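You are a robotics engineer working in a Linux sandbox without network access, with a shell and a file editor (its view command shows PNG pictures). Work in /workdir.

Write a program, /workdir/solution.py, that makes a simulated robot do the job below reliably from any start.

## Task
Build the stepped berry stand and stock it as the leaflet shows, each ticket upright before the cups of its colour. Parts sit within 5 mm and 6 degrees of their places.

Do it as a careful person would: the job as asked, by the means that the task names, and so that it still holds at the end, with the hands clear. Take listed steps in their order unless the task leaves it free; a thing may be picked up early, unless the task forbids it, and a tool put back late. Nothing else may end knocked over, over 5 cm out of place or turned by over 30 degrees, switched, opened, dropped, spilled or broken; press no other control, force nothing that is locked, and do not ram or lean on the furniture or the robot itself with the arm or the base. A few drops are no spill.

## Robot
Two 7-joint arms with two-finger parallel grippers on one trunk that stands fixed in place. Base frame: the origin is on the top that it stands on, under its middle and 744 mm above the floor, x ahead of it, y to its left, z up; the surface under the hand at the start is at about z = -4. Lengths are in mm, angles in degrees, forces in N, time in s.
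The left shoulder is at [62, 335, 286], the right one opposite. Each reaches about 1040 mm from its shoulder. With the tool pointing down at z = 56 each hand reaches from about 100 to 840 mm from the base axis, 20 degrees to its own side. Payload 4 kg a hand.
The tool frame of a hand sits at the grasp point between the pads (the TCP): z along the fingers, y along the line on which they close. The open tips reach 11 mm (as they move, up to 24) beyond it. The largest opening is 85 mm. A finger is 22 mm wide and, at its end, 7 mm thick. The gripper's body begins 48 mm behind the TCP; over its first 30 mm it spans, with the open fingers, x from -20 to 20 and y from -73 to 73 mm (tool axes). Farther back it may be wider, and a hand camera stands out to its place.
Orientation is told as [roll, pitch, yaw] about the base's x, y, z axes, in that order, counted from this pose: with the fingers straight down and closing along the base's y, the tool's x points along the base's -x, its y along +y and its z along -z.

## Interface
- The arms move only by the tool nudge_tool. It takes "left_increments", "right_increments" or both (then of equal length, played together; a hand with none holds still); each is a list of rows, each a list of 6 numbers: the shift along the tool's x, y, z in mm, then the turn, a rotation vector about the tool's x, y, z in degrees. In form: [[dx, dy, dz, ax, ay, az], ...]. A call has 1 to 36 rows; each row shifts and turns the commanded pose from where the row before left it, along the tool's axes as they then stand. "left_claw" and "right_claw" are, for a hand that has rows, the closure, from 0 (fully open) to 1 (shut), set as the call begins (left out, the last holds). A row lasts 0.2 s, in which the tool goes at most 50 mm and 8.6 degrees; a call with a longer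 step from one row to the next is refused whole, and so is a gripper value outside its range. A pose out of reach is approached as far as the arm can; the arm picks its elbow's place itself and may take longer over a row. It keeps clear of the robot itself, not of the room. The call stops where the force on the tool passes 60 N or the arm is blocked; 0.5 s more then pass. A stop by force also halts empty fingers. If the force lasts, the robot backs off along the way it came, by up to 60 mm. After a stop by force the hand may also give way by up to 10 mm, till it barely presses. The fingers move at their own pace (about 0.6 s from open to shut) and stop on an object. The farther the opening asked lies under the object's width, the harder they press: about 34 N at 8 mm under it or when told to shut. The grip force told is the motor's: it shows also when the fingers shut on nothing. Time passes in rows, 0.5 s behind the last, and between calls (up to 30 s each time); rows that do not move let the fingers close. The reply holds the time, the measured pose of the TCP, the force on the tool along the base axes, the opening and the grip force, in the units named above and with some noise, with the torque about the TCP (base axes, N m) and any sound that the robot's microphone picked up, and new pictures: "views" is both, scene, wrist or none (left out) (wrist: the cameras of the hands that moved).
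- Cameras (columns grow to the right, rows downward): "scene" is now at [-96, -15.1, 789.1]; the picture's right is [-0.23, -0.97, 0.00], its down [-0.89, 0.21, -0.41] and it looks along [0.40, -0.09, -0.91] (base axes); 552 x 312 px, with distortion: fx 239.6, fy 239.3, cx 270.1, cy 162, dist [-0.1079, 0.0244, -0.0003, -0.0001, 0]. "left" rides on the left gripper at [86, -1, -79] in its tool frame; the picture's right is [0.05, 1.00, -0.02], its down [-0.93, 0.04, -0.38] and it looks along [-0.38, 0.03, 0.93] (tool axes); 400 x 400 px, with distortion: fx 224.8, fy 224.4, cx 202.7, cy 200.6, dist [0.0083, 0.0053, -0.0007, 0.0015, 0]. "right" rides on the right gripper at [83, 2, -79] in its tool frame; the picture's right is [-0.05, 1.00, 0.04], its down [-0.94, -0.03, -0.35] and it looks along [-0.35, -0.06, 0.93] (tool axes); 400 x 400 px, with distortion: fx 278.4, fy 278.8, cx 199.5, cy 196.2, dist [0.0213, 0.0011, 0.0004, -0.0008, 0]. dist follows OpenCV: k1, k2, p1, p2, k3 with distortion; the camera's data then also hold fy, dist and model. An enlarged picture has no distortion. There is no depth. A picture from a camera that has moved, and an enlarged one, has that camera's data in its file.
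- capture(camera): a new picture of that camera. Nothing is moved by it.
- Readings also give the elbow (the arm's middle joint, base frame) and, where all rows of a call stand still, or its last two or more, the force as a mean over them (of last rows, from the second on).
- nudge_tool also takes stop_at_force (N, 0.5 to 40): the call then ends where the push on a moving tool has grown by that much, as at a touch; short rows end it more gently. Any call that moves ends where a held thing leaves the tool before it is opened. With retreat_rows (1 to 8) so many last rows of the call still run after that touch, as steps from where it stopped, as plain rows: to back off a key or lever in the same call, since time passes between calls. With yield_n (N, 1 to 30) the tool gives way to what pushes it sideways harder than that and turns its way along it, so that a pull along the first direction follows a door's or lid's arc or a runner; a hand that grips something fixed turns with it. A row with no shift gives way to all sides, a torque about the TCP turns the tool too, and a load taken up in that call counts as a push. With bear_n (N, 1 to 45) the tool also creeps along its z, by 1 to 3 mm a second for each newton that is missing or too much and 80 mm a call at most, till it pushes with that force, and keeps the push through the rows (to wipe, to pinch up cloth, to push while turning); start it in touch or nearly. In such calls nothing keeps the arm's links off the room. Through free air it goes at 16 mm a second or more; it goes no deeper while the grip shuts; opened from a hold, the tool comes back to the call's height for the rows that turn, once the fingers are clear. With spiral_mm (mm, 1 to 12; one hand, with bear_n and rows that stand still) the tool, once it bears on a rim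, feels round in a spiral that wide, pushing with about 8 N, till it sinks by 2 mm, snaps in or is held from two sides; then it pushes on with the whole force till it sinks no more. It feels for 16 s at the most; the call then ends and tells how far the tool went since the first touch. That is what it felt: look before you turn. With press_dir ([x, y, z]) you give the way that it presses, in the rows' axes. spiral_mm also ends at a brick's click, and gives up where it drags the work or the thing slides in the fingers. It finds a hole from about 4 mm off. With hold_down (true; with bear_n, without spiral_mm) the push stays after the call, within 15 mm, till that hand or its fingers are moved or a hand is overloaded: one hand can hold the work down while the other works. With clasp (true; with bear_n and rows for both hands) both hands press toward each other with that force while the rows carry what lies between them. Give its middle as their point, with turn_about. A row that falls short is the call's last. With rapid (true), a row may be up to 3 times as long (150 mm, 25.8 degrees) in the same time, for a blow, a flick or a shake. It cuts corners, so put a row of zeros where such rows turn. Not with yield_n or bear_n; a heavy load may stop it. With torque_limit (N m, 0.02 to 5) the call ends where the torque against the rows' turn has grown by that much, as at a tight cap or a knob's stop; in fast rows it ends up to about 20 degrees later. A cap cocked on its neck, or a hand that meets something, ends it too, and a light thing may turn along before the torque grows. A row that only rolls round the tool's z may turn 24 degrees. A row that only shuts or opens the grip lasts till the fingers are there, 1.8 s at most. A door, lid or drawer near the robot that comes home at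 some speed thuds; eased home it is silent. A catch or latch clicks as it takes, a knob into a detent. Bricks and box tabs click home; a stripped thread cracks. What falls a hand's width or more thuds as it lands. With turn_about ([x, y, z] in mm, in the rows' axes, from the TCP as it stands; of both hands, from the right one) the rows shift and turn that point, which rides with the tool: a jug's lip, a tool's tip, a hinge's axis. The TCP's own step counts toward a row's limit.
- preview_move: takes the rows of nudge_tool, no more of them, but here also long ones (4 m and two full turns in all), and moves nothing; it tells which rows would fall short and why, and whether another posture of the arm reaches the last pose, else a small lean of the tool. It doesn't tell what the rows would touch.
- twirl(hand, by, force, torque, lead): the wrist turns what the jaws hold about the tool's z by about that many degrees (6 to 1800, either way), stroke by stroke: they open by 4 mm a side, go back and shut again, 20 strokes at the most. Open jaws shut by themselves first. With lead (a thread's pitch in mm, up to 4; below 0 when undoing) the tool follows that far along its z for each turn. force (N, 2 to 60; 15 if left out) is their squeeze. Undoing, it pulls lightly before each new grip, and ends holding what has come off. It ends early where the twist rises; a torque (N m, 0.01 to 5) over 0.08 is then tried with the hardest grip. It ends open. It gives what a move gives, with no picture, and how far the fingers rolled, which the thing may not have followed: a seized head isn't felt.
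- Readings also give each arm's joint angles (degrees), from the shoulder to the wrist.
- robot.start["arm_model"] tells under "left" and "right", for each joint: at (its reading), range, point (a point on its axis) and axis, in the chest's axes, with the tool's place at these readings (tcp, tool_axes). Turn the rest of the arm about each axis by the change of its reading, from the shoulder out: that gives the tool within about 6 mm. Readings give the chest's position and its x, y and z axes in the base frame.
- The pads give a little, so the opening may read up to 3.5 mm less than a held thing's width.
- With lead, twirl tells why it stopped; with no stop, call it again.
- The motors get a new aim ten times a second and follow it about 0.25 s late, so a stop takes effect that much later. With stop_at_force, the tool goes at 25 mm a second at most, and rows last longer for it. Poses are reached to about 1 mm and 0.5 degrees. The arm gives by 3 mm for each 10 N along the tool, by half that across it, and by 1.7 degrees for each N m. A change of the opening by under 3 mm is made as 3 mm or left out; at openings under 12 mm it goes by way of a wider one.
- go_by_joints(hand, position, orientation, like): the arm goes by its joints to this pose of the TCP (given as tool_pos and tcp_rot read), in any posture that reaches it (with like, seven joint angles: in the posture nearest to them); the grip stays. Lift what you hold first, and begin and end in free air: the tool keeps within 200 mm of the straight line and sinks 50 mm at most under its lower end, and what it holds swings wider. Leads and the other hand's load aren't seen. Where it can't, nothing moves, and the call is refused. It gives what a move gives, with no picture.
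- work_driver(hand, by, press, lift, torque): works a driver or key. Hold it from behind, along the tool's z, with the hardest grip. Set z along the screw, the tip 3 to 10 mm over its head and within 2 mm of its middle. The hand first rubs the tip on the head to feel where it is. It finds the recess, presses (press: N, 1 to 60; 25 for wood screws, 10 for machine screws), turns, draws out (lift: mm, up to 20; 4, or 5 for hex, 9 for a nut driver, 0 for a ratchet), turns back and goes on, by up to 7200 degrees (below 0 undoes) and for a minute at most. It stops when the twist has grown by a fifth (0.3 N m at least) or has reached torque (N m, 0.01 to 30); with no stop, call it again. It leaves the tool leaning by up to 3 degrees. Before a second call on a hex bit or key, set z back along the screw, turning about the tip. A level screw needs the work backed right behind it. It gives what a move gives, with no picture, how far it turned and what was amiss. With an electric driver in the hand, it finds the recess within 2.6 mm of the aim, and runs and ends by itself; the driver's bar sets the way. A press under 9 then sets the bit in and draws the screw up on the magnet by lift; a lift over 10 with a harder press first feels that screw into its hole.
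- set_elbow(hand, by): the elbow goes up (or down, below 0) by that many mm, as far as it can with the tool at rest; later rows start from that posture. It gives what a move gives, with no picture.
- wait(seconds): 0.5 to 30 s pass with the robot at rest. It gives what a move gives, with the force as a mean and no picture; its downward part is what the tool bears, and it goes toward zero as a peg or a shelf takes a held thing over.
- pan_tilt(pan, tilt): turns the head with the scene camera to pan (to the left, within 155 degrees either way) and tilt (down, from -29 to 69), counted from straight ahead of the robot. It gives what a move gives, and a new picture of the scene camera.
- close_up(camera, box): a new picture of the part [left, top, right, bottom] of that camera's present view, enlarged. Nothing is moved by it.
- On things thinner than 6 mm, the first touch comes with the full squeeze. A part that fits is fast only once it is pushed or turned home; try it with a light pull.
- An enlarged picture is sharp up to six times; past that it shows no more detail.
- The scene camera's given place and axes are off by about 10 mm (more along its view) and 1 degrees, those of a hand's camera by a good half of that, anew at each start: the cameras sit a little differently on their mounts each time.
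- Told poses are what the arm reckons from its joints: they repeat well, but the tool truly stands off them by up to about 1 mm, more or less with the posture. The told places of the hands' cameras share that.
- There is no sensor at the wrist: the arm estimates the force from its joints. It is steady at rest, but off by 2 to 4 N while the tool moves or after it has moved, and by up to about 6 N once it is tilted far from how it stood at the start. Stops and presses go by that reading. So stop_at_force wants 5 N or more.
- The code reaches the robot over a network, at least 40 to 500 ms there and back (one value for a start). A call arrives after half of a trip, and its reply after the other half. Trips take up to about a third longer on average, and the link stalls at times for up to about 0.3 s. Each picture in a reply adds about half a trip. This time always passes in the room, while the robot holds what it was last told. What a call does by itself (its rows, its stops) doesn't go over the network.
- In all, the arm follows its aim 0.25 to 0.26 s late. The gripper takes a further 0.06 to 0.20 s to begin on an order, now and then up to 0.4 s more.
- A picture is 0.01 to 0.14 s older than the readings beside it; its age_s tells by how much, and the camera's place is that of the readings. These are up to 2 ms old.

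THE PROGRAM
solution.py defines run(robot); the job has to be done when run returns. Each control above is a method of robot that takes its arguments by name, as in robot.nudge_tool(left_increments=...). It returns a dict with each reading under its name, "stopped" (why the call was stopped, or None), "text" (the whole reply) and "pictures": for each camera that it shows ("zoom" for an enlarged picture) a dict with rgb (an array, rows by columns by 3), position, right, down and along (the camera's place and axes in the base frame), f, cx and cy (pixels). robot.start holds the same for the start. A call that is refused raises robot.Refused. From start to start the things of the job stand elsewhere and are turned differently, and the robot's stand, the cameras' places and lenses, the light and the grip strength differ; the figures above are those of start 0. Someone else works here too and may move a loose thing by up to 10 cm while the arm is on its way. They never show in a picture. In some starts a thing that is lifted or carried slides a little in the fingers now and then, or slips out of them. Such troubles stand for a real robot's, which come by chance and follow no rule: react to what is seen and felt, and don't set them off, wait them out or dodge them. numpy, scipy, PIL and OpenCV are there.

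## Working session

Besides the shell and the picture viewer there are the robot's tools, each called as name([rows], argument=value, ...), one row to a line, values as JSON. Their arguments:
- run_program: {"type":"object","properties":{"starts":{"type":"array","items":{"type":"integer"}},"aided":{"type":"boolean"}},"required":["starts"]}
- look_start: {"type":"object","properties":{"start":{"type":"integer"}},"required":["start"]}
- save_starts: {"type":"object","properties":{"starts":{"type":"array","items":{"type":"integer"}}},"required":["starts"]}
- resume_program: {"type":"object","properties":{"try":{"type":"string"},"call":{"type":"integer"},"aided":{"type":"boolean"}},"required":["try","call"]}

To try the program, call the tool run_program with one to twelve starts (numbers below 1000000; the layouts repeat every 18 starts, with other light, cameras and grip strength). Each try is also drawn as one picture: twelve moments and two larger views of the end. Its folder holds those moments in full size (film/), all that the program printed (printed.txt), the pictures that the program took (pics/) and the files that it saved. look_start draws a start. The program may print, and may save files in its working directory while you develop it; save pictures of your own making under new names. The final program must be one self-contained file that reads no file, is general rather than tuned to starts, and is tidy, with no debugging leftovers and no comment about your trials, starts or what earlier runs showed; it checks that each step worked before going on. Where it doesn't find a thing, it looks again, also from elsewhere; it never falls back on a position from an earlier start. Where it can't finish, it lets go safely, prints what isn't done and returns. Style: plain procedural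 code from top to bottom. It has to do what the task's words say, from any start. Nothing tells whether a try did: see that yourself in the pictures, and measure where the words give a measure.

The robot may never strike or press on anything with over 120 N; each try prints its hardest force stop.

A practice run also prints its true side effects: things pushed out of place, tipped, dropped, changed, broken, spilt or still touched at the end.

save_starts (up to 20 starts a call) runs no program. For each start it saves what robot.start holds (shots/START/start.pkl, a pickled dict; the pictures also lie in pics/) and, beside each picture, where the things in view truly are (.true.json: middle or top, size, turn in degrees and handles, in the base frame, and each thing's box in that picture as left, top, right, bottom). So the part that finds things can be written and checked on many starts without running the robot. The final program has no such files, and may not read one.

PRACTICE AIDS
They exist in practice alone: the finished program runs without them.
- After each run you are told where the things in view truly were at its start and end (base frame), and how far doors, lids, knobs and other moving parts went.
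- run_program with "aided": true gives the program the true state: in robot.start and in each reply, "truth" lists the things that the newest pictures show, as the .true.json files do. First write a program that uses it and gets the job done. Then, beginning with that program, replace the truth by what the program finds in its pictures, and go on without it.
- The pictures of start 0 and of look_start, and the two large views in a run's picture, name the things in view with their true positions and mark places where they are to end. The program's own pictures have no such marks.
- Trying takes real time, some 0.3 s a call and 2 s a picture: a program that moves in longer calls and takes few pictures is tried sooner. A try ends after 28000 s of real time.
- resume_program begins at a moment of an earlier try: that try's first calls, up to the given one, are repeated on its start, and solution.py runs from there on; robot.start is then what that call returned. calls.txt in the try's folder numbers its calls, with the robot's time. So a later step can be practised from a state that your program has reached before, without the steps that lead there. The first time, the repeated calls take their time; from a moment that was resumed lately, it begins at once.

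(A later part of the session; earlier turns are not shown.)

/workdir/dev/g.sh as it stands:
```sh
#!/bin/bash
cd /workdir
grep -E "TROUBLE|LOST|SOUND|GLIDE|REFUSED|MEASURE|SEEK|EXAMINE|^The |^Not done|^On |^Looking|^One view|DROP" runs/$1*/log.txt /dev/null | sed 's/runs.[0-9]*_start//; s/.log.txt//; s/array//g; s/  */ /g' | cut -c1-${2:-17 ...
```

```bash
cd /workdir && cat src/75_move_parts.py
```

```text
# ---------------------------------------------------------------- picking and placing

def take_hold(w, hand, thing, grip):
    w.held[hand], w.hold[hand] = thing, inverse(tool_of(w, hand)) @ thing.pose
    w.grasp[hand] = SimpleNamespace(release=grip.release, hold=w.hold[hand], origin=thing.pose, slid=False,
                                    edge_on=thing.kind in THIN and grip.width < 20, evidence=0.05, false_alarms=0)


def let_go(w, hand):
    """Opens the fingers a little, draws them back and opens them fully."""
    set_fingers(w, hand, w.grasp[hand].release)
    w.held[hand] = None
    glide(w, hand, tool_of(w, hand) @ shift(z=-60), 12)
    set_fingers(w, hand, 85)


def raise_load(w, hand, goal, pace, rest=1):
    nudge(w, hand, np.vstack([rows_between(tool_of(w, hand), goal, pace), np.zeros((rest, 6))]))
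    check_hold(w, hand)
    if gap(tool_of(w, hand), goal)[0] > 3:
        glide(w, hand, goal, pace)


def close_in(w, hand, thing, on_thing):
    """Takes the tool by sight and feel to a pose that is given in the thing's frame."""
    check_loose(w, snap(w, hand), thing)
    if feel(w, hand, thing.pose @ on_thing, 5):
        raise Trouble(f"the fingers met something beside the {thing.name}")


def last_look(w, hand, thing):
    """Updates the place of the thing between the fingers; returns the view."""
    view = snap(w, hand)
    pose, support = refine(w, [view], thing, thing.pose, [1.5, 1.5, 0.3, 0.1, 0.1, 1], [4, 3, 2, 2])
    if support > TRUST[thing.kind]:
        thing.pose = pose
    return view


def close_on(w, hand, cup, on_cup, opening):
    """Closes the fingers on a cup's rim, the last bit from rest."""
    for height in (30, 0):
        close_in(w, hand, cup, shift(*height * cup.pose[2, :3]) @ on_cup)
    for spare in (3.7, 0):
        set_fingers(w, hand, opening + spare)


def slide_on(w, hand, cup, on_cup, opening):
    """Narrows the fingers first and then pushes them down over a cup's lid, step by step, until they are there or catch.

    Fingers that are held up short of the opening asked bite hard, so they are set anew until their play is on the narrow side.
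    """
    for spare in np.arange(0.45, -0.8, -0.03):
        set_fingers(w, hand, 0)
        if set_fingers(w, hand, opening + spare) < opening + 0.05:
            break
    play = w.reading[hand + "_width"] - opening - spare  # DEV
    for height in (34, 26):
        close_in(w, hand, cup, shift(*height * cup.pose[2, :3]) @ on_cup)
    tool, unloaded, push = tool_of(w, hand), w.reading[hand + "_wrist_force"][2], 0.0
    trace = []  # DEV
    for _ in range(30):
        rows = rows_between(tool, shift(z=-np.clip((11.5 - push) / 3, 0.5, 2)) @ tool, 1.1)
        push = nudge(w, hand, rows)[hand + "_wrist_force"][2] - unloaded
        trace.append("%.0f/%.1f/%.1f" % (push, w.reading[hand + "_width"] - opening - spare, w.reading[hand + "_grip_force"]))  # DEV
        if push > 10.5 or tool_of(w, hand)[2, 3] < (cup.pose @ on_cup)[2, 3] + 3:
            break
    print("  trace", round(spare, 2), round(play, 2), *trace)  # DEV


def lifts_cup(w, hand, cup, grip, least):
    """Tells whether the cup comes along, held with the least force or more, when the fingers are raised a little."""
    view, tool, rim = last_look(w, hand, cup), tool_of(w, hand), CUP.rim * w.scale * Z
    cup.pose = shift(*-tool[:3, 1] * apply(inverse(tool) @ cup.pose, rim)[1]) @ cup.pose
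    take_hold(w, hand, cup, grip)
    grasp = w.grasp[hand]
    grasp.imprint = imprint(w, view, cup)
    raise_load(w, hand, shift(z=6) @ tool, 6, 5)
    if length(apply(w.hold[hand], rim) - apply(grasp.hold, rim)) < 2 and grip_force(w, hand) >= least:
        return True
    glide(w, hand, tool, 3)
    w.held[hand], cup.pose = None, grasp.origin
    return False


def grip_cup(w, hand, cup, grip, on_cup):
    """Grips a cup as lightly as will hold it, and keeps that squeeze for the next; tells whether the cup is held."""
    for extra in (0, 0.7):
        squeeze = min(w.squeeze[hand] + extra, CUP_SQUEEZE.most + 0.2 * min(len(cup.snags), 4))
        (close_on if w.strength < CRUSHING else slide_on)(w, hand, cup, on_cup, grip.width - squeeze)
        passed = gap(tool_of(w, hand), cup.pose @ on_cup)[0] < 8.5
        print("  slid", round(gap(tool_of(w, hand), cup.pose @ on_cup)[0], 1), end="")  # DEV
        print("  wedge", round(squeeze, 1), round(grip.width - w.reading[hand + "_width"], 1), w.reading[hand + "_grip_force"], not passed)  # DEV
        if passed and feels_load(w, hand) and lifts_cup(w, hand, cup, grip, 1.3 - 0.25 * len(cup.snags)):
            squeeze += np.clip(1 - w.reading[hand + "_grip_force"] / 2.4, -0.4, 0.4)
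            w.squeeze[hand] = np.clip(squeeze, CUP_SQUEEZE.least, CUP_SQUEEZE.most)
            return True
        if passed:
            w.squeeze[hand] = squeeze
        else:
            nudge(w, hand, rows_between(tool_of(w, hand), shift(z=4) @ tool_of(w, hand), 2))
        set_fingers(w, hand, grip.opening)
        glide(w, hand, cup.pose @ on_cup @ shift(z=-60), 10)
        if not passed or squeeze > CUP_SQUEEZE.most - 0.3:
            break
    cup.snags.append(tool_of(w, hand)[:3, 1])
    return False


def pinch(w, hand, opening):
    """Closes the fingers bit by bit until they press lightly; they take no short steps, so each starts from wider apart."""
    for opening in opening - 0.12 * np.arange(30):
        set_fingers(w, hand, opening + 3.6)
        set_fingers(w, hand, opening)
        if grip_force(w, hand) > 1.5:
            break


def grip_board(w, hand, thing, grip, on_thing):
    """Grips firmly, but a ticket only lightly where it is taken edge to edge; tells whether the fingers hold it."""
    for short in (28, 0):
        close_in(w, hand, thing, on_thing @ shift(z=-short))
    last_look(w, hand, thing)
    if thing.kind == "ticket" and grip.width > 20:
        set_fingers(w, hand, grip.width + 4)
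        feel(w, hand, shift(z=-4) @ tool_of(w, hand), 1)
        pinch(w, hand, grip.width + 0.8)
    else:
        set_fingers(w, hand, grip.width - np.interp(w.strength, STRENGTHS, SQUEEZE))
    print("  grip", round(w.reading[hand + "_width"] - grip.width, 1), w.reading[hand + "_grip_force"])  # DEV
    if w.reading[hand + "_width"] < grip.width + 2.5 and feels_load(w, hand):
        take_hold(w, hand, thing, grip)
    return w.held[hand] is thing


def pick(w, plan):
    thing, hand = plan.thing, plan.hand
    print(thing.name, hand, "cost", round(plan.cost, 1), "lean", round(180 - tilt_of(plan.tool)), thing.pose[:3, 3])  # DEV
    on_thing = inverse(thing.pose) @ plan.tool
    thing.misses[hand] += 1
    travel(w, other_hand(hand), PARKED)
    travel(w, hand, plan.joints)
    view = snap(w, hand)
    check_loose(w, view, thing)
    check_neighbours(w, view, thing, thing.pose[:3, 3])
    try:
        glide(w, hand, thing.pose @ on_thing @ shift(z=-60), 10, plan.grip.opening)
        if not (grip_cup if thing.kind == "cup" else grip_board)(w, hand, thing, plan.grip, on_thing):
            raise Trouble(f"the fingers did not get hold of the {thing.name}")
    except Trouble:
        if not w.held[hand]:
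            set_fingers(w, hand, plan.grip.opening)
            glide(w, hand, plan.tool @ shift(z=-HOVER), 12)
        raise
    origin = w.grasp[hand].origin
    if thing.sunk and gap(thing.rack, origin)[0] < 8:
        thing.rack = shift(*origin[:2, 3], thing.rack[2, 3]) @ turn(Z, yaw_of(origin))
    thing.sunk = 0
    raise_load(w, hand, shift(z=LIFT) @ origin @ inverse(w.grasp[hand].hold), 8)


def carry_over(w, hand, targets):
    """Takes the held thing above the handiest of the targets; returns that target and the view from there."""
    thing, grasp = w.held[hand], w.grasp[hand]
    for _ in range(4):
        if grasp.slid:
            measure_slide(w, hand)
        cost, tool, joints = best_approach(w, hand, thing, targets @ inverse(w.hold[hand]), grasp.release, False)
        if cost == np.inf:
            raise Trouble(f"the {thing.name} cannot be set down as it is held")
        target = tool @ w.hold[hand]
        travel(w, hand, joints)
        view = check_hold(w, hand)
        if not grasp.slid and max(gap(tool @ w.hold[hand], target)) < 8:
            break
    return target, view


def goals_of(thing, seated_pose):
    """The poses in which the thing may be let go into its seat."""
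    return seated_pose @ shift(z=LET_GO[thing.kind]) @ likenesses(thing)


def insert(w, hand, base, seat):
    """Sets the held thing into a seat of the base; returns the seat turned the way in which the thing went in."""
    thing, grasp = w.held[hand], w.grasp[hand]
    entry, free = ENTRY[thing.kind] * w.scale, LET_GO[thing.kind]
    for attempt, (x, y) in enumerate(PROBES):
        grasp.slid |= attempt == 2 and grasp.edge_on
        if attempt == 0 or grasp.slid:
            target, view = carry_over(w, hand, goals_of(thing, base.pose @ seat))
            seat = inverse(base.pose) @ target @ shift(z=-free)
            if base is w.plinth:
                watch_stand(w, view)
        glide(w, hand, base.pose @ seat @ shift(x, y, entry + 10) @ inverse(w.hold[hand]), 8)
        check_base(w, check_hold(w, hand), base)
        if grasp.slid and attempt % 3 < 2:
            continue
        tool = base.pose @ seat @ shift(x, y) @ inverse(w.hold[hand])
        for height in (6, 3):
            glide(w, hand, shift(z=entry + height) @ tool, 4)
        feel(w, hand, shift(z=free - 1) @ tool, 2.5)
        check_hold(w, hand)
        distance, angle = misfit(thing, thing.pose, base.pose @ seat @ shift(z=free))
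        print("  in", d6(base.pose @ seat, thing.pose))  # DEV
        if distance < 0.42 * (entry - free) and angle < (5 if thing.colour else 2.5):
            let_go(w, hand)
            thing.pose = base.pose @ seat
            return seat
        glide(w, hand, shift(z=8) @ tool_of(w, hand), 4)
    raise Trouble(f"the {thing.name} did not go into its seat")


def put_down(w, hand, rests):
    """Sets the held thing down in one of the poses."""
    thing = w.held[hand]
    rest, view = carry_over(w, hand, rests)
    check_neighbours(w, view, thing, rest[:3, 3])
    if any(gap(rest, slot)[0] < 1 for slot in free_slots(w, thing)):
        insert(w, hand, new_thing("slot", rest), np.eye(4))
        thing.sunk = RACK.depth
        return
    glide(w, hand, shift(z=30) @ rest @ inverse(w.hold[hand]), 8)
    check_hold(w, hand)
    glide(w, hand, shift(z=20) @ rest @ inverse(w.hold[hand]), 6)
    feel(w, hand, shift(z=-1.5) @ rest @ inverse(w.hold[hand]), 2.5)
    let_go(w, hand)
    thing.pose = rest
    if thing.kind == "ticket" and 5 < tilt_of(rest) < 20:
        thing.sunk = RACK.depth
        check_lean(w, thing)


def fetch(w, name, seat):
    """Picks up a thing of that name so that it can be set into the seat, by way of a rest if need be; returns the hand."""
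    choice = [thing for thing in loose(w) if thing.name == name and thing.pose is not None]
    if not choice:
        raise Trouble(f"no {name} was found")
    goals, options = goals_of(choice[0], w.plinth.pose @ seat), grips(w, choice[0])
    strays = [thing for thing in choice if thing.last_seen is not None]
    for _ in range(4):
        for things in (strays, choice):
            plan = direct = plan_transfer(w, things, options, goals)
            for thing in things:
                plan = plan or plan_relay(w, thing, options, goals)
            if plan:
                break
        if not plan:
            break
        pick(w, plan)
        if direct:
            return plan.hand
        put_down(w, plan.hand, plan.target[None])
    raise Trouble(f"no {name} can be taken to its seat")


def set_aside(w, hand):
    """Puts the held thing in a safe place, or else back where it was."""
    thing, grasp = w.held[hand], w.grasp[hand]
    back_off(w, hand)
    rests = next(rest_choices(w, thing))
    reachable = len(rests) and best_approach(w, hand, thing, rests @ inverse(w.hold[hand]), grasp.release, False)[0] < np.inf
    put_down(w, hand, rests if reachable else grasp.origin[None])


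def lower_here(w, hand):
    thing = w.held[hand]
    feel(w, hand, shift(z=w.table - heights(w, thing, thing.pose)[0]) @ tool_of(w, hand), 5)
    let_go(w, hand)
```

```bash
cd /workdir && dev/g.sh 057 150; grep -H strength runs/057*/log.txt
```

```text
110:LOST []
110:TROUBLE: the tread slipped out.
110: SEEK tread scene (([191.65, 275.2 , 3.41]), 0) 0.96
110: EXAMINE tread (([190.9 , 275.25, 3.49]), 0) 0.96
110:TROUBLE: the fingers did not get hold of the blue cup.
110:The stand is built and stocked.
114:REFUSED [ 27.2 25.2 3.2 113.8 12.6 47.1 -126.1] [ 46.73 18.81 -24.48 112.48 19.83 -2.2 -64.08]
114:The stand is built and stocked.
115:LOST []
115:TROUBLE: the tread slipped out.
115: SEEK tread scene (([444.15, 294.32, 4.55]), 0) 0.95
115: EXAMINE tread (([444.05, 294.73, 4.47]), 0) 0.91
115: blue cup 0.76TROUBLE: the blue cup is not where it was.
115:LOST []
115:TROUBLE: the blue ticket slipped out.
115: SEEK blue ticket scene (([ 425.02, -413.9 , 2.91]), 87) 1.0
115: EXAMINE blue ticket (([ 404.81, -414.88, 9.29]), 88) 0.94
115:TROUBLE: the green ticket is not where it was.
115:The stand is built and stocked.
117:TROUBLE: the fingers did not get hold of the red cup.
117:TROUBLE: the fingers did not get hold of the red cup.
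117:TROUBLE: the fingers did not get hold of the red cup.
117:TROUBLE: the fingers did not get hold of the red cup.
117:TROUBLE: the fingers did not get hold of the red cup.
117:TROUBLE: the fingers did not get hold of the red cup.
117:TROUBLE: the fingers did not get hold of the red cup.
117:TROUBLE: the fingers did not get hold of the red cup.
117:TROUBLE: the fingers did not get hold of the red cup.
117:TROUBLE: the fingers did not get hold of the red cup.
117:TROUBLE: the fingers did not get hold of the red cup.
117:TROUBLE: the fingers did not get hold of the blue cup.
117:TROUBLE: the fingers did not get hold of the blue cup.
117:TROUBLE: the fingers did not get hold of the blue cup.
117:TROUBLE: the fingers did not get hold of the blue cup.
117:TROUBLE: the fingers did not get hold of the blue cup.
117:TROUBLE: the fingers did not get hold of the blue cup.
117:TROUBLE: the fingers did not get hold of the blue cup.
117:TROUBLE: the fingers did not get hold of the blue cup.
117:TROUBLE: the fingers did not get hold of the blue cup.
117:TROUBLE: the fingers did not get hold of the blue cup.
117:TROUBLE: the fingers did not get hold of the blue cup.
117:TROUBLE: the fingers did not get hold of the blue cup.
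117:Not done: blue cup, blue cup, green cup, green cup, green cup, red ticket, blue ticket, green ticket
119: tread 0.97TROUBLE: the tread is not where it was.
119:The stand is built and stocked.
120: MEASURE [ 0.13 0.04 -0.8 -0.04 -0.28 -0.01] 0.68 [ 0.07 -0.1 -0.76 -0.09 -0.26 0.1 ]
120: MEASURE [ 0.35 -0.12 -1.08 0.01 0.17 -0. ] 0.65 [ 0.15 -0.15 -1.04 0.01 0.19 0.15]
120: MEASURE [ 1.12 -0.04 -2.64 0. 0.19 0.01] 0.78 [ 0.96 -0.1 -2.63 -0. 0.17 0.01]
120:The stand is built and stocked.
124:TROUBLE: the fingers did not get hold of the red cup.
124:TROUBLE: the fingers did not get hold of the blue cup.
124:TROUBLE: the fingers did not get hold of the blue cup.
124:TROUBLE: the fingers did not get hold of the blue cup.
124:TROUBLE: the fingers did not get hold of the green cup.
124:The stand is built and stocked.
125:REFUSED [-3.3 41.5 -0.9 76.4 0.5 62.1 91.8] [ -1.66 21.01 6.85 58.85 -17.29 74.05 -50.52]
125:TROUBLE: stopped (left hand): the held thing left the tool; the commanded pose is now the measured one.
125:LOST []
125:On raising the left hand: the tread slipped out.
125: SEEK tread scene (([356.08, 439.75, 10.01]), 0) 0.81
125: EXAMINE tread (([355.74, 439.22, 10.04]), 0) 0.98
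125:TROUBLE: the fingers did not get hold of the blue cup.
125:TROUBLE: the fingers did not get hold of the green cup.
125:The stand is built and stocked.
runs/057_start110/log.txt:strength 49.4
runs/057_start110/log.txt:strength 49.5
runs/057_start110/log.txt:strength 50.0
runs/057_start110/log.txt:strength 49.4
runs/057_start110/log.txt:strength 49.7
runs/057_start110/log.txt:strength 49.6
runs/057_start114/log.txt:strength 47.7
runs/057_start114/log.txt:strength 53.9
runs/057_start114/log.txt:strength 54.1
runs/057_start114/log.txt:strength 49.1
runs/057_start114/log.txt:strength 54.0
runs/057_start114/log.txt:strength 54.1
runs/057_start115/log.txt:strength 36.6
runs/057_start115/log.txt:strength 53.1
runs/057_start115/log.txt:strength 53.4
runs/057_start115/log.txt:strength 49.4
runs/057_start115/log.txt:strength 53.1
runs/057_start115/log.txt:strength 53.6
runs/057_start117/log.txt:strength 57.7
runs/057_start117/log.txt:strength 65.0
runs/057_start117/log.txt:strength 64.6
runs/057_start117/log.txt:strength 59.8
runs/057_start117/log.txt:strength 64.6
runs/057_start117/log.txt:strength 64.2
runs/057_start119/log.txt:strength 14.4
runs/057_start119/log.txt:strength 16.8
runs/057_start119/log.txt:strength 16.1
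runs/057_start119/log.txt:strength 14.8
runs/057_start119/log.txt:strength 15.7
runs/057_start119/log.txt:strength 16.4
runs/057_start120/log.txt:strength 53.4
runs/057_start120/log.txt:strength 54.2
runs/057_start120/log.txt:strength 54.3
runs/057_start120/log.txt:strength 54.4
runs/057_start120/log.txt:strength 54.1
runs/057_start120/log.txt:strength 54.4
runs/057_start124/log.txt:strength 59.8
runs/057_start124/log.txt:strength 59.7
runs/057_start124/log.txt:strength 59.4
runs/057_start124/log.txt:strength 57.7
runs/057_start124/log.txt:strength 60.0
runs/057_start124/log.txt:strength 59.7
runs/057_start125/log.txt:strength 21.3
runs/057_start125/log.txt:strength 23.8
runs/057_start125/log.txt:strength 23.5
runs/057_start125/log.txt:strength 23.5
runs/057_start125/log.txt:strength 23.4
runs/057_start125/log.txt:strength 23.5
```

```bash
cd /workdir && cat src/00_head.py; ls runs/057_start125; grep -E "wedge|cup" runs/057_start125/log.txt | cut -c1-160 | head -60
```

```text
"""Builds the stepped berry stand and stocks it as the leaflet shows.

Lengths are in mm and angles in degrees. A pose is a 4 x 4 matrix in the base frame.
"""
from functools import cache
from types import SimpleNamespace

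import cv2
import numpy as np
from scipy import ndimage
from scipy.sparse.csgraph import dijkstra
from scipy.spatial.transform import Rotation

HANDS = ("left", "right")
CAMERAS = HANDS + ("scene",)
X, Y, Z = np.eye(3)
DOWN = np.diag([-1.0, 1.0, -1.0, 1.0])
PARKED = np.array([0.0, -22.0, 0.0, 80.0, 0.0, 65.0, 0.0])
ALOFT = np.array([0.0, -5.0, 0.0, 85.0, 0.0, 100.0, 0.0])  # out of the way with a load
HOVER, LIFT = 100, 75  # how far off the tool waits before a grip, and how high it lifts
SPARES, SLACK = (15, 7), 8.5  # how much wider than a thing the fingers open to take it and to leave it
ALL_ROUND = ((0, 20), (-70, -15), (70, -15))  # spins and leans of a hand that looks a thing over
ON_TABLE, ANYHOW = [7, 7, 0.3, 0.1, 0.1, 5], [14, 14, 14, 12, 12, 8]  # leeway of a fit along and about x, y and z

# Proportions of the kit; its size is measured. A part's origin is the middle of its foot, x runs along it.
# The plinth's ticket rail lies toward -y, a side's highest step toward +x.
PLINTH = SimpleNamespace(length=288, width=240, height=21.8, groove_x=123.2, groove_y=10.9, groove_length=198,
                         groove_width=12.85, rail_y=-108.5, rail_length=218.6, rail_width=17.8, rail_top=33.8, pitch=73.55,
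                         slot_length=57.25, slot_width=4.85, groove_floor=4, slot_floor=22)
SIDE = SimpleNamespace(run=65.45, thickness=11.9, low=37.7, rise=31.7, peg_radius=3.9, peg_shoulder=13.5, peg_height=16)
TREAD = SimpleNamespace(length=274, width=53.6, height=12.9, hole_x=123.1, hole_radius=4.4, pitch=73.4, pocket_radius=19.75,
                        pocket_floor=4)
TICKET = SimpleNamespace(length=55.55, thickness=3.97, height=39.7)
CUP = SimpleNamespace(foot_radius=17.4, neck_radius=22.6, neck=43.5, rim_radius=23.7, rim=45.8, mouth_radius=21.7, height=65.3)
RACK = SimpleNamespace(floor=4, depth=16, bar_top=12, bar_width=35.8)
LEAFLET = SimpleNamespace(width=438, height=310, slope=60)
# How far under a board's width the fingers close, for a weak and for a strong gripper (its force in N when shut).
STRENGTHS, SQUEEZE = (30, 45), (8, 6)
# How far under a cup's width the fingers are set, and the strength from which on they must not close on a cup.
CUP_SQUEEZE, CRUSHING = SimpleNamespace(first=3.5, least=3.0, most=4.7), 46
# How deep a part's seat is, and how far above the seat's floor it is let go.
ENTRY = {"side": 18, "tread": 16, "cup": 9, "ticket": 12}
LET_GO = {"side": 0, "tread": 0, "cup": 0, "ticket": 4}
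# Offsets at which a part is tried in its seat, one after the other.
PROBES = ((0, 0), (0, 0), (0, 0), (1.4, 0), (-1.4, 0), (0, 0.8), (0, -0.8),
          (1.2, 1), (-1.2, -1), (1.2, -1), (-1.2, 1), (2.8, 0), (-2.8, 0))
# Turns about its x in which a part lies on the table, and in which it may lean on something.
LYING = {"side": (0, 90, -90), "tread": (0, 90, 180), "cup": (0, 82), "ticket": (0, 90)}
LEANING = {"side": (30, -30, 60, -60), "tread": (30, 60), "cup": (40, 120), "ticket": (30, 60)}
# Share of its outline that a picture has to show for a part to count as seen where it is expected, and as found elsewhere.
TRUST = {"side": 0.45, "tread": 0.8, "cup": 0.4, "ticket": 0.5}
FOUND = {"plinth": 0.7, "side": 0.7, "tread": 0.84, "cup": 0.56, "ticket": 0.72}
THIN = ("side", "ticket")

# Weights of red, green and blue that rise across an edge toward the named surface.
BRIGHT = np.array([0.33, 0.34, 0.33])
WOODEN = np.array([1.0, 0.0, -1.0])
CHALKY = np.array([0.0, 0.3, 0.7])
COLOURS = {"red": np.array([0.8, -0.8, 0.0]), "green": np.array([-0.7, 1.5, -0.8]), "blue": np.array([-0.6, -0.5, 1.1])}
# Hue, its leeway and the least saturation of a paint, in the plane of log(red / green) and log(green / blue).
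PAINTS = {"wood": (46, 34, 0.12), "red": (-6, 24, 0.35), "green": (118, 34, 0.18), "blue": (-110, 32, 0.15)}


class Trouble(Exception):
    """A step did not work out."""


class Refusal(Trouble):
    """The robot refused a call."""


def varied(record, **changes):
    return SimpleNamespace(**{**vars(record), **changes})


calls.txt
film
film.png
log.txt
pics
printed.txt
solution.py
v0008.pkl
v0009.pkl
v0010.pkl
v0011.pkl
v0012.pkl
v0013.pkl
v0014.pkl
v0015.pkl
v0016.pkl
v0025.pkl
v0028.pkl
v0031.pkl
v0034.pkl
v0037.pkl
v0040.pkl
v0043.pkl
v0054.pkl
v0057.pkl
v0060.pkl
v0063.pkl
v0066.pkl
v0069.pkl
v0072.pkl
v0078.pkl
v0079.pkl
v0084.pkl
v0086.pkl
v0088.pkl
v0090.pkl
v0093.pkl
v0101.pkl
v0102.pkl
v0104.pkl
v0108.pkl
v0112.pkl
v0115.pkl
v0117.pkl
v0119.pkl
v0121.pkl
v0124.pkl
v0127.pkl
v0128.pkl
v0130.pkl
v0134.pkl
v0138.pkl
v0141.pkl
v0143.pkl
v0145.pkl
v0147.pkl
v0150.pkl
v0153.pkl
v0154.pkl
v0156.pkl
v0160.pkl
v0164.pkl
v0167.pkl
v0169.pkl
v0171.pkl
v0173.pkl
v0176.pkl
v0179.pkl
v0180.pkl
v0182.pkl
v0186.pkl
v0190.pkl
v0193.pkl
v0195.pkl
v0197.pkl
v0199.pkl
v0202.pkl
v0204.pkl
v0207.pkl
v0213.pkl
v0216.pkl
v0219.pkl
v0222.pkl
v0225.pkl
v0227.pkl
v0229.pkl
v0231.pkl
v0234.pkl
v0237.pkl
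v0238.pkl
v0240.pkl
v0244.pkl
v0248.pkl
v0253.pkl
v0255.pkl
v0257.pkl
v0268.pkl
v0270.pkl
v0281.pkl
v0283.pkl
v0287.pkl
v0289.pkl
v0291.pkl
v0295.pkl
v0296.pkl
v0298.pkl
v0302.pkl
v0306.pkl
v0309.pkl
v0311.pkl
v0313.pkl
v0324.pkl
v0326.pkl
v0335.pkl
v0339.pkl
v0340.pkl
v0342.pkl
v0346.pkl
v0350.pkl
v0355.pkl
v0357.pkl
v0359.pkl
v0370.pkl
v0372.pkl
v0381.pkl
v0385.pkl
v0386.pkl
v0388.pkl
v0392.pkl
v0396.pkl
v0400.pkl
v0402.pkl
v0404.pkl
v0412.pkl
v0414.pkl
v0431.pkl
v0433.pkl
v0435.pkl
v0439.pkl
v0441.pkl
v0443.pkl
v0447.pkl
v0448.pkl
v0450.pkl
v0454.pkl
v0458.pkl
v0462.pkl
v0464.pkl
v0466.pkl
v0470.pkl
v0472.pkl
v0474.pkl
v0478.pkl
v0479.pkl
v0481.pkl
v0485.pkl
v0489.pkl
v0494.pkl
v0496.pkl
v0498.pkl
v0502.pkl
v0504.pkl
v0506.pkl
v0510.pkl
v0511.pkl
v0513.pkl
v0517.pkl
v0521.pkl
v0525.pkl
v0527.pkl
v0529.pkl
v0533.pkl
v0535.pkl
v0537.pkl
v0541.pkl
v0542.pkl
v0544.pkl
v0548.pkl
v0552.pkl
v0555.pkl
v0557.pkl
v0559.pkl
v0570.pkl
v0572.pkl
v0581.pkl
v0585.pkl
v0586.pkl
v0588.pkl
v0592.pkl
v0596.pkl
v0601.pkl
v0603.pkl
v0605.pkl
v0609.pkl
v0611.pkl
v0615.pkl
v0617.pkl
v0634.pkl
v0636.pkl
v0638.pkl
v0642.pkl
v0644.pkl
v0646.pkl
v0650.pkl
v0651.pkl
v0653.pkl
v0657.pkl
v0661.pkl
v0665.pkl
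v0667.pkl
v0669.pkl
v0671.pkl
v0674.pkl
v0678.pkl
v0679.pkl
v0681.pkl
v0685.pkl
v0689.pkl
v0694.pkl
v0696.pkl
v0698.pkl
v0700.pkl
v0703.pkl
v0707.pkl
v0708.pkl
v0710.pkl
v0714.pkl
v0718.pkl
v0722.pkl
v0724.pkl
v0726.pkl
v0728.pkl
v0731.pkl
v0735.pkl
v0736.pkl
v0738.pkl
v0742.pkl
v0746.pkl
v0751.pkl
v0754.pkl
v0757.pkl
w0079.pkl
w0112.pkl
w0138.pkl
w0164.pkl
w0190.pkl
w0203.pkl
w0248.pkl
w0306.pkl
w0350.pkl
w0396.pkl
w0423.pkl
w0458.pkl
w0489.pkl
w0521.pkl
w0552.pkl
w0596.pkl
w0626.pkl
w0661.pkl
w0689.pkl
w0718.pkl
w0746.pkl
  tread 0.96  tread 0.96  tread 0.93  side 0.79  side 0.77  red cup 0.91  green cup 0.85  blue cup 0.87  red cup 0.89  green cup 0.8  blue cup 0.83  red cup 0.0
red cup right cost 0.5 lean 0 [ 559.41 -327.59   -3.82]
  slid 0.6  wedge 3.5 2.7 1.5 False
  slid 1.2  wedge 4.2 3.9 3.2 False
  seat red cup [ 1.38  2.45  1.23 -0.3   1.39  0.  ] 0.82 99
red cup right cost 0.4 lean 0 [ 393.64 -462.94   -3.83]
  slid 0.9  wedge 4.2 3.5 2.3 False
  seat red cup [0.72 0.84 1.59 0.07 1.   0.01] 0.82 100
red cup left cost 3.1 lean 24 [ 190.45 -390.48   -3.82]
  slid 0.8  wedge 3.5 2.7 1.9 False
  seat red cup [0.41 0.44 0.71 0.27 0.77 0.  ] 0.81 85
blue cup left cost 0.4 lean 0 [ 285.12 -202.6    -3.82]
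  slid 0.7  wedge 3.9 3.5 0.1 False
  slid 0.3  wedge 4.6 4.3 0.0 False
TROUBLE: the fingers did not get hold of the blue cup.
blue cup left cost 0.4 lean 0 [ 269.07 -321.7    -3.82]
  slid 0.4  wedge 4.6 3.9 3.9 False
  seat blue cup [-0.47  0.04  1.87  0.47  0.14  0.09] 0.85 97
blue cup left cost 1.1 lean 12 [ 182.6  -246.31   -3.8 ]
  slid 0.6  wedge 4.2 3.1 3.0 False
  seat blue cup [ 0.62 -0.62  1.34 -0.06  0.15  0.02] 0.82 93
blue cup right cost 2.4 lean 12 [ 285.83 -203.52   -3.69]
  slid 1.4  wedge 4.2 3.5 3.8 False
  seat blue cup [ 0.51  1.26 -0.15  0.16 -0.53 -0.1 ] 0.69 87
green cup right cost 0.4 lean 0 [ 486.5  -286.82   -3.83]
  slid 0.7  wedge 3.8 3.5 2.5 False
  seat green cup [ 1.77  1.76  0.99 -0.63 -0.08 -0.03] 0.85 96
green cup right cost 0.5 lean 0 [102.05 127.06  -3.83]
  slid 0.5  wedge 3.7 2.7 2.0 False
  seat green cup [-0.31  0.84  1.31 -0.6  -0.27 -0.01] 0.86 97
green cup left cost 0.6 lean 0 [ 136.3  -165.52   -3.83]
  slid 0.7  wedge 4.1 2.3 2.6 False
  slid 0.5  wedge 4.7 4.3 0.1 False
TROUBLE: the fingers did not get hold of the green cup.
green cup left cost 2.3 lean 0 [ 136.71 -165.49   -3.74]
  slid 1.2  wedge 4.7 4.7 3.4 False
  seat green cup [-0.97  0.04  0.51 -0.81  0.14 -0.  ] 0.6 96
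  seat red cup [-0.45  1.9  -1.18  0.49  0.8  -0.01] 0.83 228
  seat green cup [ 1.63  0.81 -0.09 -0.66 -0.29 -0.04] 0.65 231
  seat blue cup [ 1.94  1.91 -0.18  0.24 -0.55  0.02] 0.76 272
  seat red cup [ 0.5   2.13 -1.56 -0.28  1.11 -0.01] 0.73 234
  seat green cup [-1.08  1.31 -0.17  0.6   0.71 -0.02] 0.73 233
  seat blue cup [-0.9   1.43 -1.11  0.07  0.25 -0.03] 0.83 198
  seat red cup [-0.93 -0.48 -0.7   0.3  -0.48 -0.01] 0.81 193
  seat green cup [-0.47  0.91 -0.31 -0.45  0.44 -0.03] 0.76 228
  seat blue cup [-0.83 -1.13 -0.62 -0.83  0.03  0.03] 0.88 187
```

```bash
cd /workdir && cat dev/wl2.py; cat runs/057_start125/printed.txt | tail -8; cat src/40_act.py
```

```text
import sys, glob, re
for f in sorted(glob.glob('/workdir/runs/%s*/log.txt' % sys.argv[1])):
    print('\n##', f); last = None; out = ''
    for l in open(f):
        m = re.match(r'cup (\d)', l)
        if m:
            if m[1] != last: out += '\n' + m[1] + ': '
            else: out += '|| '
            last = m[1]; continue
        m = re.search(r'cup (left|right) cost \S+ lean (\d+)', l)
        if m: out += m[1][0] + m[2] + ' '; n = 0; continue
        m = re.search(r'(?:slid (\S+))?\s+wedge (\S+) (\S+) (\S+) (\S+)', l)
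        if m: out += '%s/%s%s ' % (m[2], m[4], '@%d' % float(m[1]) if m[1] and float(m[1]) > 2.5 else ''); n = 0; continue
        if 'match' in l:
            v = l.replace('[', ' ').replace(']', ' ').split()
            if len(v) > 10 and (n == 0 or abs(float(v[5])) > 2): out += ('SLID' if abs(float(v[5])) > 2 else '') + '>' + v[10] + ' '
            n += 1
        elif l.startswith('T') and 'fingers did' not in l: out += l.strip() + ' '
    print('\n'.join(x[:int(sys.argv[2])] for x in out.split('\n')))
# ---------------------------------------------------------------- moving

def call(w, control, **arguments):
    try:
        reply = getattr(w.robot, control)(**arguments)
    except w.robot.Refused as refusal:
        raise Refusal(f"{control} was refused: {refusal}") from None
    if "left_tool_pos" in reply:
        w.reading = reply
        for hand, thing in w.held.items():
            if thing:
                thing.pose = tool_of(w, hand) @ w.hold[hand]
    return reply


def tool_of(w, hand):
    roll, pitch, yaw = w.reading[hand + "_tcp_rot"]
    return shift(*w.reading[hand + "_tool_pos"]) @ turn(Z, yaw) @ turn(Y, pitch) @ turn(X, roll) @ DOWN


def joints_of(w, hand):
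    return np.array(w.reading[hand + "_joint angles"])


def nudge(w, hand, rows, opening=None, **options):
    if opening is not None:
        options[hand + "_claw"] = float(np.clip(1 - opening / 85, 0, 1))
    return call(w, "nudge_tool", **{hand + "_increments": np.asarray(rows, float).tolist()}, **options)


def set_fingers(w, hand, opening):
    return nudge(w, hand, np.zeros((3, 6)), opening)[hand + "_width"]


def grip_force(w, hand):
    """The fingers' force; a small one is lost in the noise of a single reading."""
    forces = [w.reading[hand + "_grip_force"]]
    while len(forces) < (8 if max(forces) > 0.24 else 3) and forces[0] < 2.5:
        forces.append(call(w, "wait", seconds=0.5)[hand + "_grip_force"])
    return np.mean(forces)


def rows_between(start, goal, pace):
    distance, angle = gap(start, goal)
    count = min(34, int(max(distance / pace, angle / min(8.0, pace))) + 1)
    poses = np.array([between(start, goal, i / count) for i in range(count + 1)])
    steps = inverse(poses[:-1]) @ poses[1:]
    return np.c_[steps[:, :3, 3], rotation_vector(steps)]


def glide(w, hand, goal, pace=25, opening=None):
    """Moves the tool along a straight line and lets it settle."""
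    reply = nudge(w, hand, np.vstack([rows_between(tool_of(w, hand), goal, pace), np.zeros((1, 6))]), opening)
    distance, angle = gap(tool_of(w, hand), goal)
    if reply["stopped"] or distance > 8 or angle > 3:
        raise Trouble(reply["stopped"] or f"the {hand} hand fell short")


def feel(w, hand, goal, pace, force=8):
    """Moves the tool along a straight line until it touches something; tells whether it did."""
    rows = np.vstack([rows_between(tool_of(w, hand), goal, pace), np.zeros((1, 6))])
    return bool(nudge(w, hand, rows, stop_at_force=force)["stopped"])


def carried_balls(w, hand):
    blocks = hand_blocks(w.reading[hand + "_width"])
    if w.held[hand]:
        blocks = np.vstack([blocks, moved(w.held[hand].blocks, w.hold[hand], w.scale)])
    return beads(blocks, 14)


def posture_room(w, hand, joints):
    """Clearance of the whole arm with its load; the limbs need more of it than the hand."""
    skip = [w.held[hand]]
    return np.minimum(hand_room(w, hand, chain(w.arms[hand], joints)[0], carried_balls(w, hand), skip),
                      limb_room(w, hand, joints, skip) - 5)


def route(w, hand, goal, detour):
    """Postures to pass on a clear way to the goal posture."""
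    arm, start = w.arms[hand], joints_of(w, hand)
    ends = np.array([start, goal])
    end_tools, end_room = chain(arm, ends)[0], np.minimum(posture_room(w, hand, ends), 25)
    nodes = [ends]
    for way in (np.array([Z, Z]), unit(Z - 2 * end_tools[:, :3, 2])):
        joints = ends
        for rise in (50, 100, 150, 200):
            tools = end_tools.copy()
            tools[:, :3, 3] += rise * way
            joints, reached = follow(arm, joints, tools)
            nodes.append(joints[reached])
    for share in (0, 0.33, 0.67, 1):
        first, *_, last = start + (goal - start) * share
        nodes += [[[first * keep, lean, 0, bend, 0, 180 - lean - bend, last]]
                  for keep in (1, 0.6) for lean, bend in ((-12, 115), (8, 100), (3, 86), (25, 70))]
    nodes.append((start + goal) / 2 + w.random.normal(size=(40, 7)) * [30, 20, 30, 20, 20, 25, 40] + [0, -10, 0, -10, 0, 10, 0])
    nodes = np.vstack(nodes)
    nodes = nodes[(np.arange(len(nodes)) < 2) | (joint_room(arm, nodes) > 3) & (posture_room(w, hand, nodes) > end_room.min() - 2)]
    costs = np.abs(nodes[:, None] - nodes).max(-1) + 0.3 * length(nodes[:, None] - nodes) + 25
    if detour:
        costs *= w.random.uniform(1, 2, costs.shape) * costs / 100
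        costs[0, 1] = costs[1, 0] = np.inf
    checked = set()
    for _ in range(400):
        before = dijkstra(costs, indices=1, return_predecessors=True)[1]
        if before[0] < 0:
            break
        path = [0]
        while path[-1] != 1:
            path.append(before[path[-1]])
        legs = [leg for leg in zip(path, path[1:]) if leg not in checked]
        if not legs:
            return nodes[path[1:]]
        for a, b in legs:
            joints = np.linspace(nodes[a], nodes[b], int(length(nodes[a] - nodes[b]) / 3) + 8)
            tools = chain(arm, joints)[0]
            away = length(tools[:, None, :3, 3] - end_tools[:, :3, 3])
            checked.add((a, b))
            if (posture_room(w, hand, joints) < np.minimum((end_room - 3 + away / 10).min(1), 22)).any():
                costs[a, b] = costs[b, a] = np.inf
    raise Trouble(f"no clear way for the {hand} arm")


def travel(w, hand, goal):
    """Takes the arm to a posture, by another way if the robot refuses the first."""
    if np.abs(joints_of(w, hand) - goal).max() < 1.5:
        return
    for detour in (False, True, True):
        try:
            for joints in route(w, hand, goal, detour):
                tool = chain(w.arms[hand], joints)[0][0]
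                reply = call(w, "go_by_joints", hand=hand, position=tool[:3, 3].tolist(), like=joints.tolist(),
                             orientation=Rotation.from_matrix((tool @ DOWN)[:3, :3]).as_euler("xyz", degrees=True).tolist())
                if reply["stopped"] or gap(tool_of(w, hand), tool)[0] > 10:
                    raise Trouble(reply["stopped"] or f"the {hand} arm fell short")
        except Refusal:
            print("REFUSED", joints_of(w, hand), joints)  # DEV
            continue
        call(w, "wait", seconds=0.5)
        return
    raise Trouble(f"the {hand} arm was refused every way")


def best_postures(w, hand, paths, skip=()):
    """For each row of tool poses, the best posture in which to begin it and its cost (infinite if there is none)."""
    arm, swivels = w.arms[hand], np.array([0, 14, -14, 28, -28, 44, -44, 60, -60, 80, -80])
    poses = np.repeat(paths, len(swivels), 0)
    first, usable = postures(arm, poses[:, 0], np.tile(swivels, len(paths)))
    cost = np.where(usable, np.tile((swivels / 60) ** 2, len(paths)) + (first[:, 0] / 115) ** 6, np.inf)
    joints, worst, reserve = first.copy(), np.zeros(len(first)), 2 * (w.held[hand] is None)
    for i in range(paths.shape[1]):
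        alive = np.flatnonzero(np.isfinite(cost))
        if not len(alive):
            break
        joints[alive], reached = follow(arm, joints[alive], poses[alive, i])
        slack, room = joint_room(arm, joints[alive]), limb_room(w, hand, joints[alive], skip)
        cost[alive[~reached | (slack < 1 + reserve) | (room < 10 + reserve)]] = np.inf
        strain = (np.maximum(1 - slack / 16, 0) ** 2 + np.maximum(1 - room / 50, 0) ** 2
                  + 0.3 * np.maximum(1 - np.abs(joints[alive, 5]) / 20, 0) ** 2)
        worst[alive] = np.maximum(worst[alive], 5 * strain)
    cost = (cost + worst).reshape(len(paths), -1)
    return first.reshape(len(paths), -1, 7)[np.arange(len(paths)), cost.argmin(1)], cost.min(1)


def visit(w, hand, tools, costs=0.0):
    """Takes the tool to whichever of the poses suits the arm best."""
    joints, strain = best_postures(w, hand, tools[:, None], [w.held[hand]])
    strain += costs + np.abs(joints - joints_of(w, hand)).max(1) / 200
    strain[hand_room(w, hand, tools, carried_balls(w, hand), [w.held[hand]]) < 22] = np.inf
    if not np.isfinite(strain.min()):
        raise Trouble(f"the {hand} hand cannot get there")
    travel(w, hand, joints[strain.argmin()])


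def back_off(w, hand):
    """Raises the hand a little, as far as that goes."""
    tool = tool_of(w, hand)
    if tool[2, 3] < 200:
        nudge(w, hand, rows_between(tool, shift(z=LIFT) @ tool, 15))


# ---------------------------------------------------------------- taking pictures

def camera_pose(picture):
    pose = shift(*picture["position"])
    pose[:3, :3] = Rotation.from_matrix(np.c_[picture["right"], picture["down"], picture["along"]]).as_matrix()
    return pose


def snap(w, camera, box=None):
    """An undistorted view, white balanced, with the robot's shape at that moment."""
    box = [int(value) for value in ([0, 0, *w.cameras[camera]["size"]] if box is None else box)]
    picture = call(w, "close_up", camera=camera, box=box)["pictures"]["zoom"]
    return SimpleNamespace(camera=camera, pose=camera_pose(picture), focal=picture["f"],
                           middle=np.array([picture["cx"], picture["cy"]]), maps={},
                           image=(picture["rgb"] * w.balance[camera]).astype(np.float32),
                           robot=np.vstack([arm_blocks(w, "left"), arm_blocks(w, "right"), mast_blocks()[:-1]]))


def snap_at(w, camera, points):
    """An enlarged view that frames the points as far as the camera sees them."""
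    data = w.cameras[camera]
    pose = w.head if camera == "scene" else tool_of(w, camera) @ w.mount[camera]
    seen = apply(inverse(pose @ twist(w.correction[camera])), points)
    flat = np.clip(seen[:, :2] / np.maximum(seen[:, 2:], 1), -1.5, 1.5)
    radius = (flat ** 2).sum(1, keepdims=True)
    size, (first, second) = data["size"], data.get("dist", (0, 0))[:2]
    pixels = np.clip(flat * (1 + first * radius + second * radius ** 2) * data["f"] + [data["cx"], data["cy"]], 0, size)
    span = size * np.clip((np.ptp(pixels, axis=0) / size).max(), 0.22, 1)
    corner = np.clip((pixels.min(0) + pixels.max(0) - span) / 2, 0, size - span)
    return snap(w, camera, np.r_[corner, corner + span])


def turn_head(w, pan, tilt):
    w.head = camera_pose(call(w, "pan_tilt", pan=float(pan), tilt=float(tilt))["pictures"]["scene"])


def stitched(tiles):
    """One view from enlarged views that were taken from the same place."""
    focal = tiles[0].focal
    middle = np.max([tile.middle * focal / tile.focal for tile in tiles], 0)
    size = middle + np.max([(tile.image.shape[1::-1] - tile.middle) * focal / tile.focal for tile in tiles], 0)
    total = 0
    for tile in tiles:
        zoom = focal / tile.focal
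        weight = np.outer(*[np.hanning(count) for count in tile.image.shape[:2]])[..., None] ** 2 + 1e-6
        total += cv2.warpAffine((np.dstack([tile.image, np.ones_like(weight)]) * weight).astype(np.float32),
                                np.c_[zoom * np.eye(2), middle - zoom * tile.middle], tuple(size.astype(int)))
    return varied(tiles[0], middle=middle, image=total[..., :3] / np.maximum(total[..., 3:], 1e-12))


def panorama(w):
    size = w.cameras["scene"]["size"]
    corners = [np.array([x, y]) for y in (0, 0.32, 0.64) for x in (0, 0.32, 0.64)]
    return stitched([snap(w, "scene", np.r_[corner * size, (corner + 0.36) * size]) for corner in corners])
```

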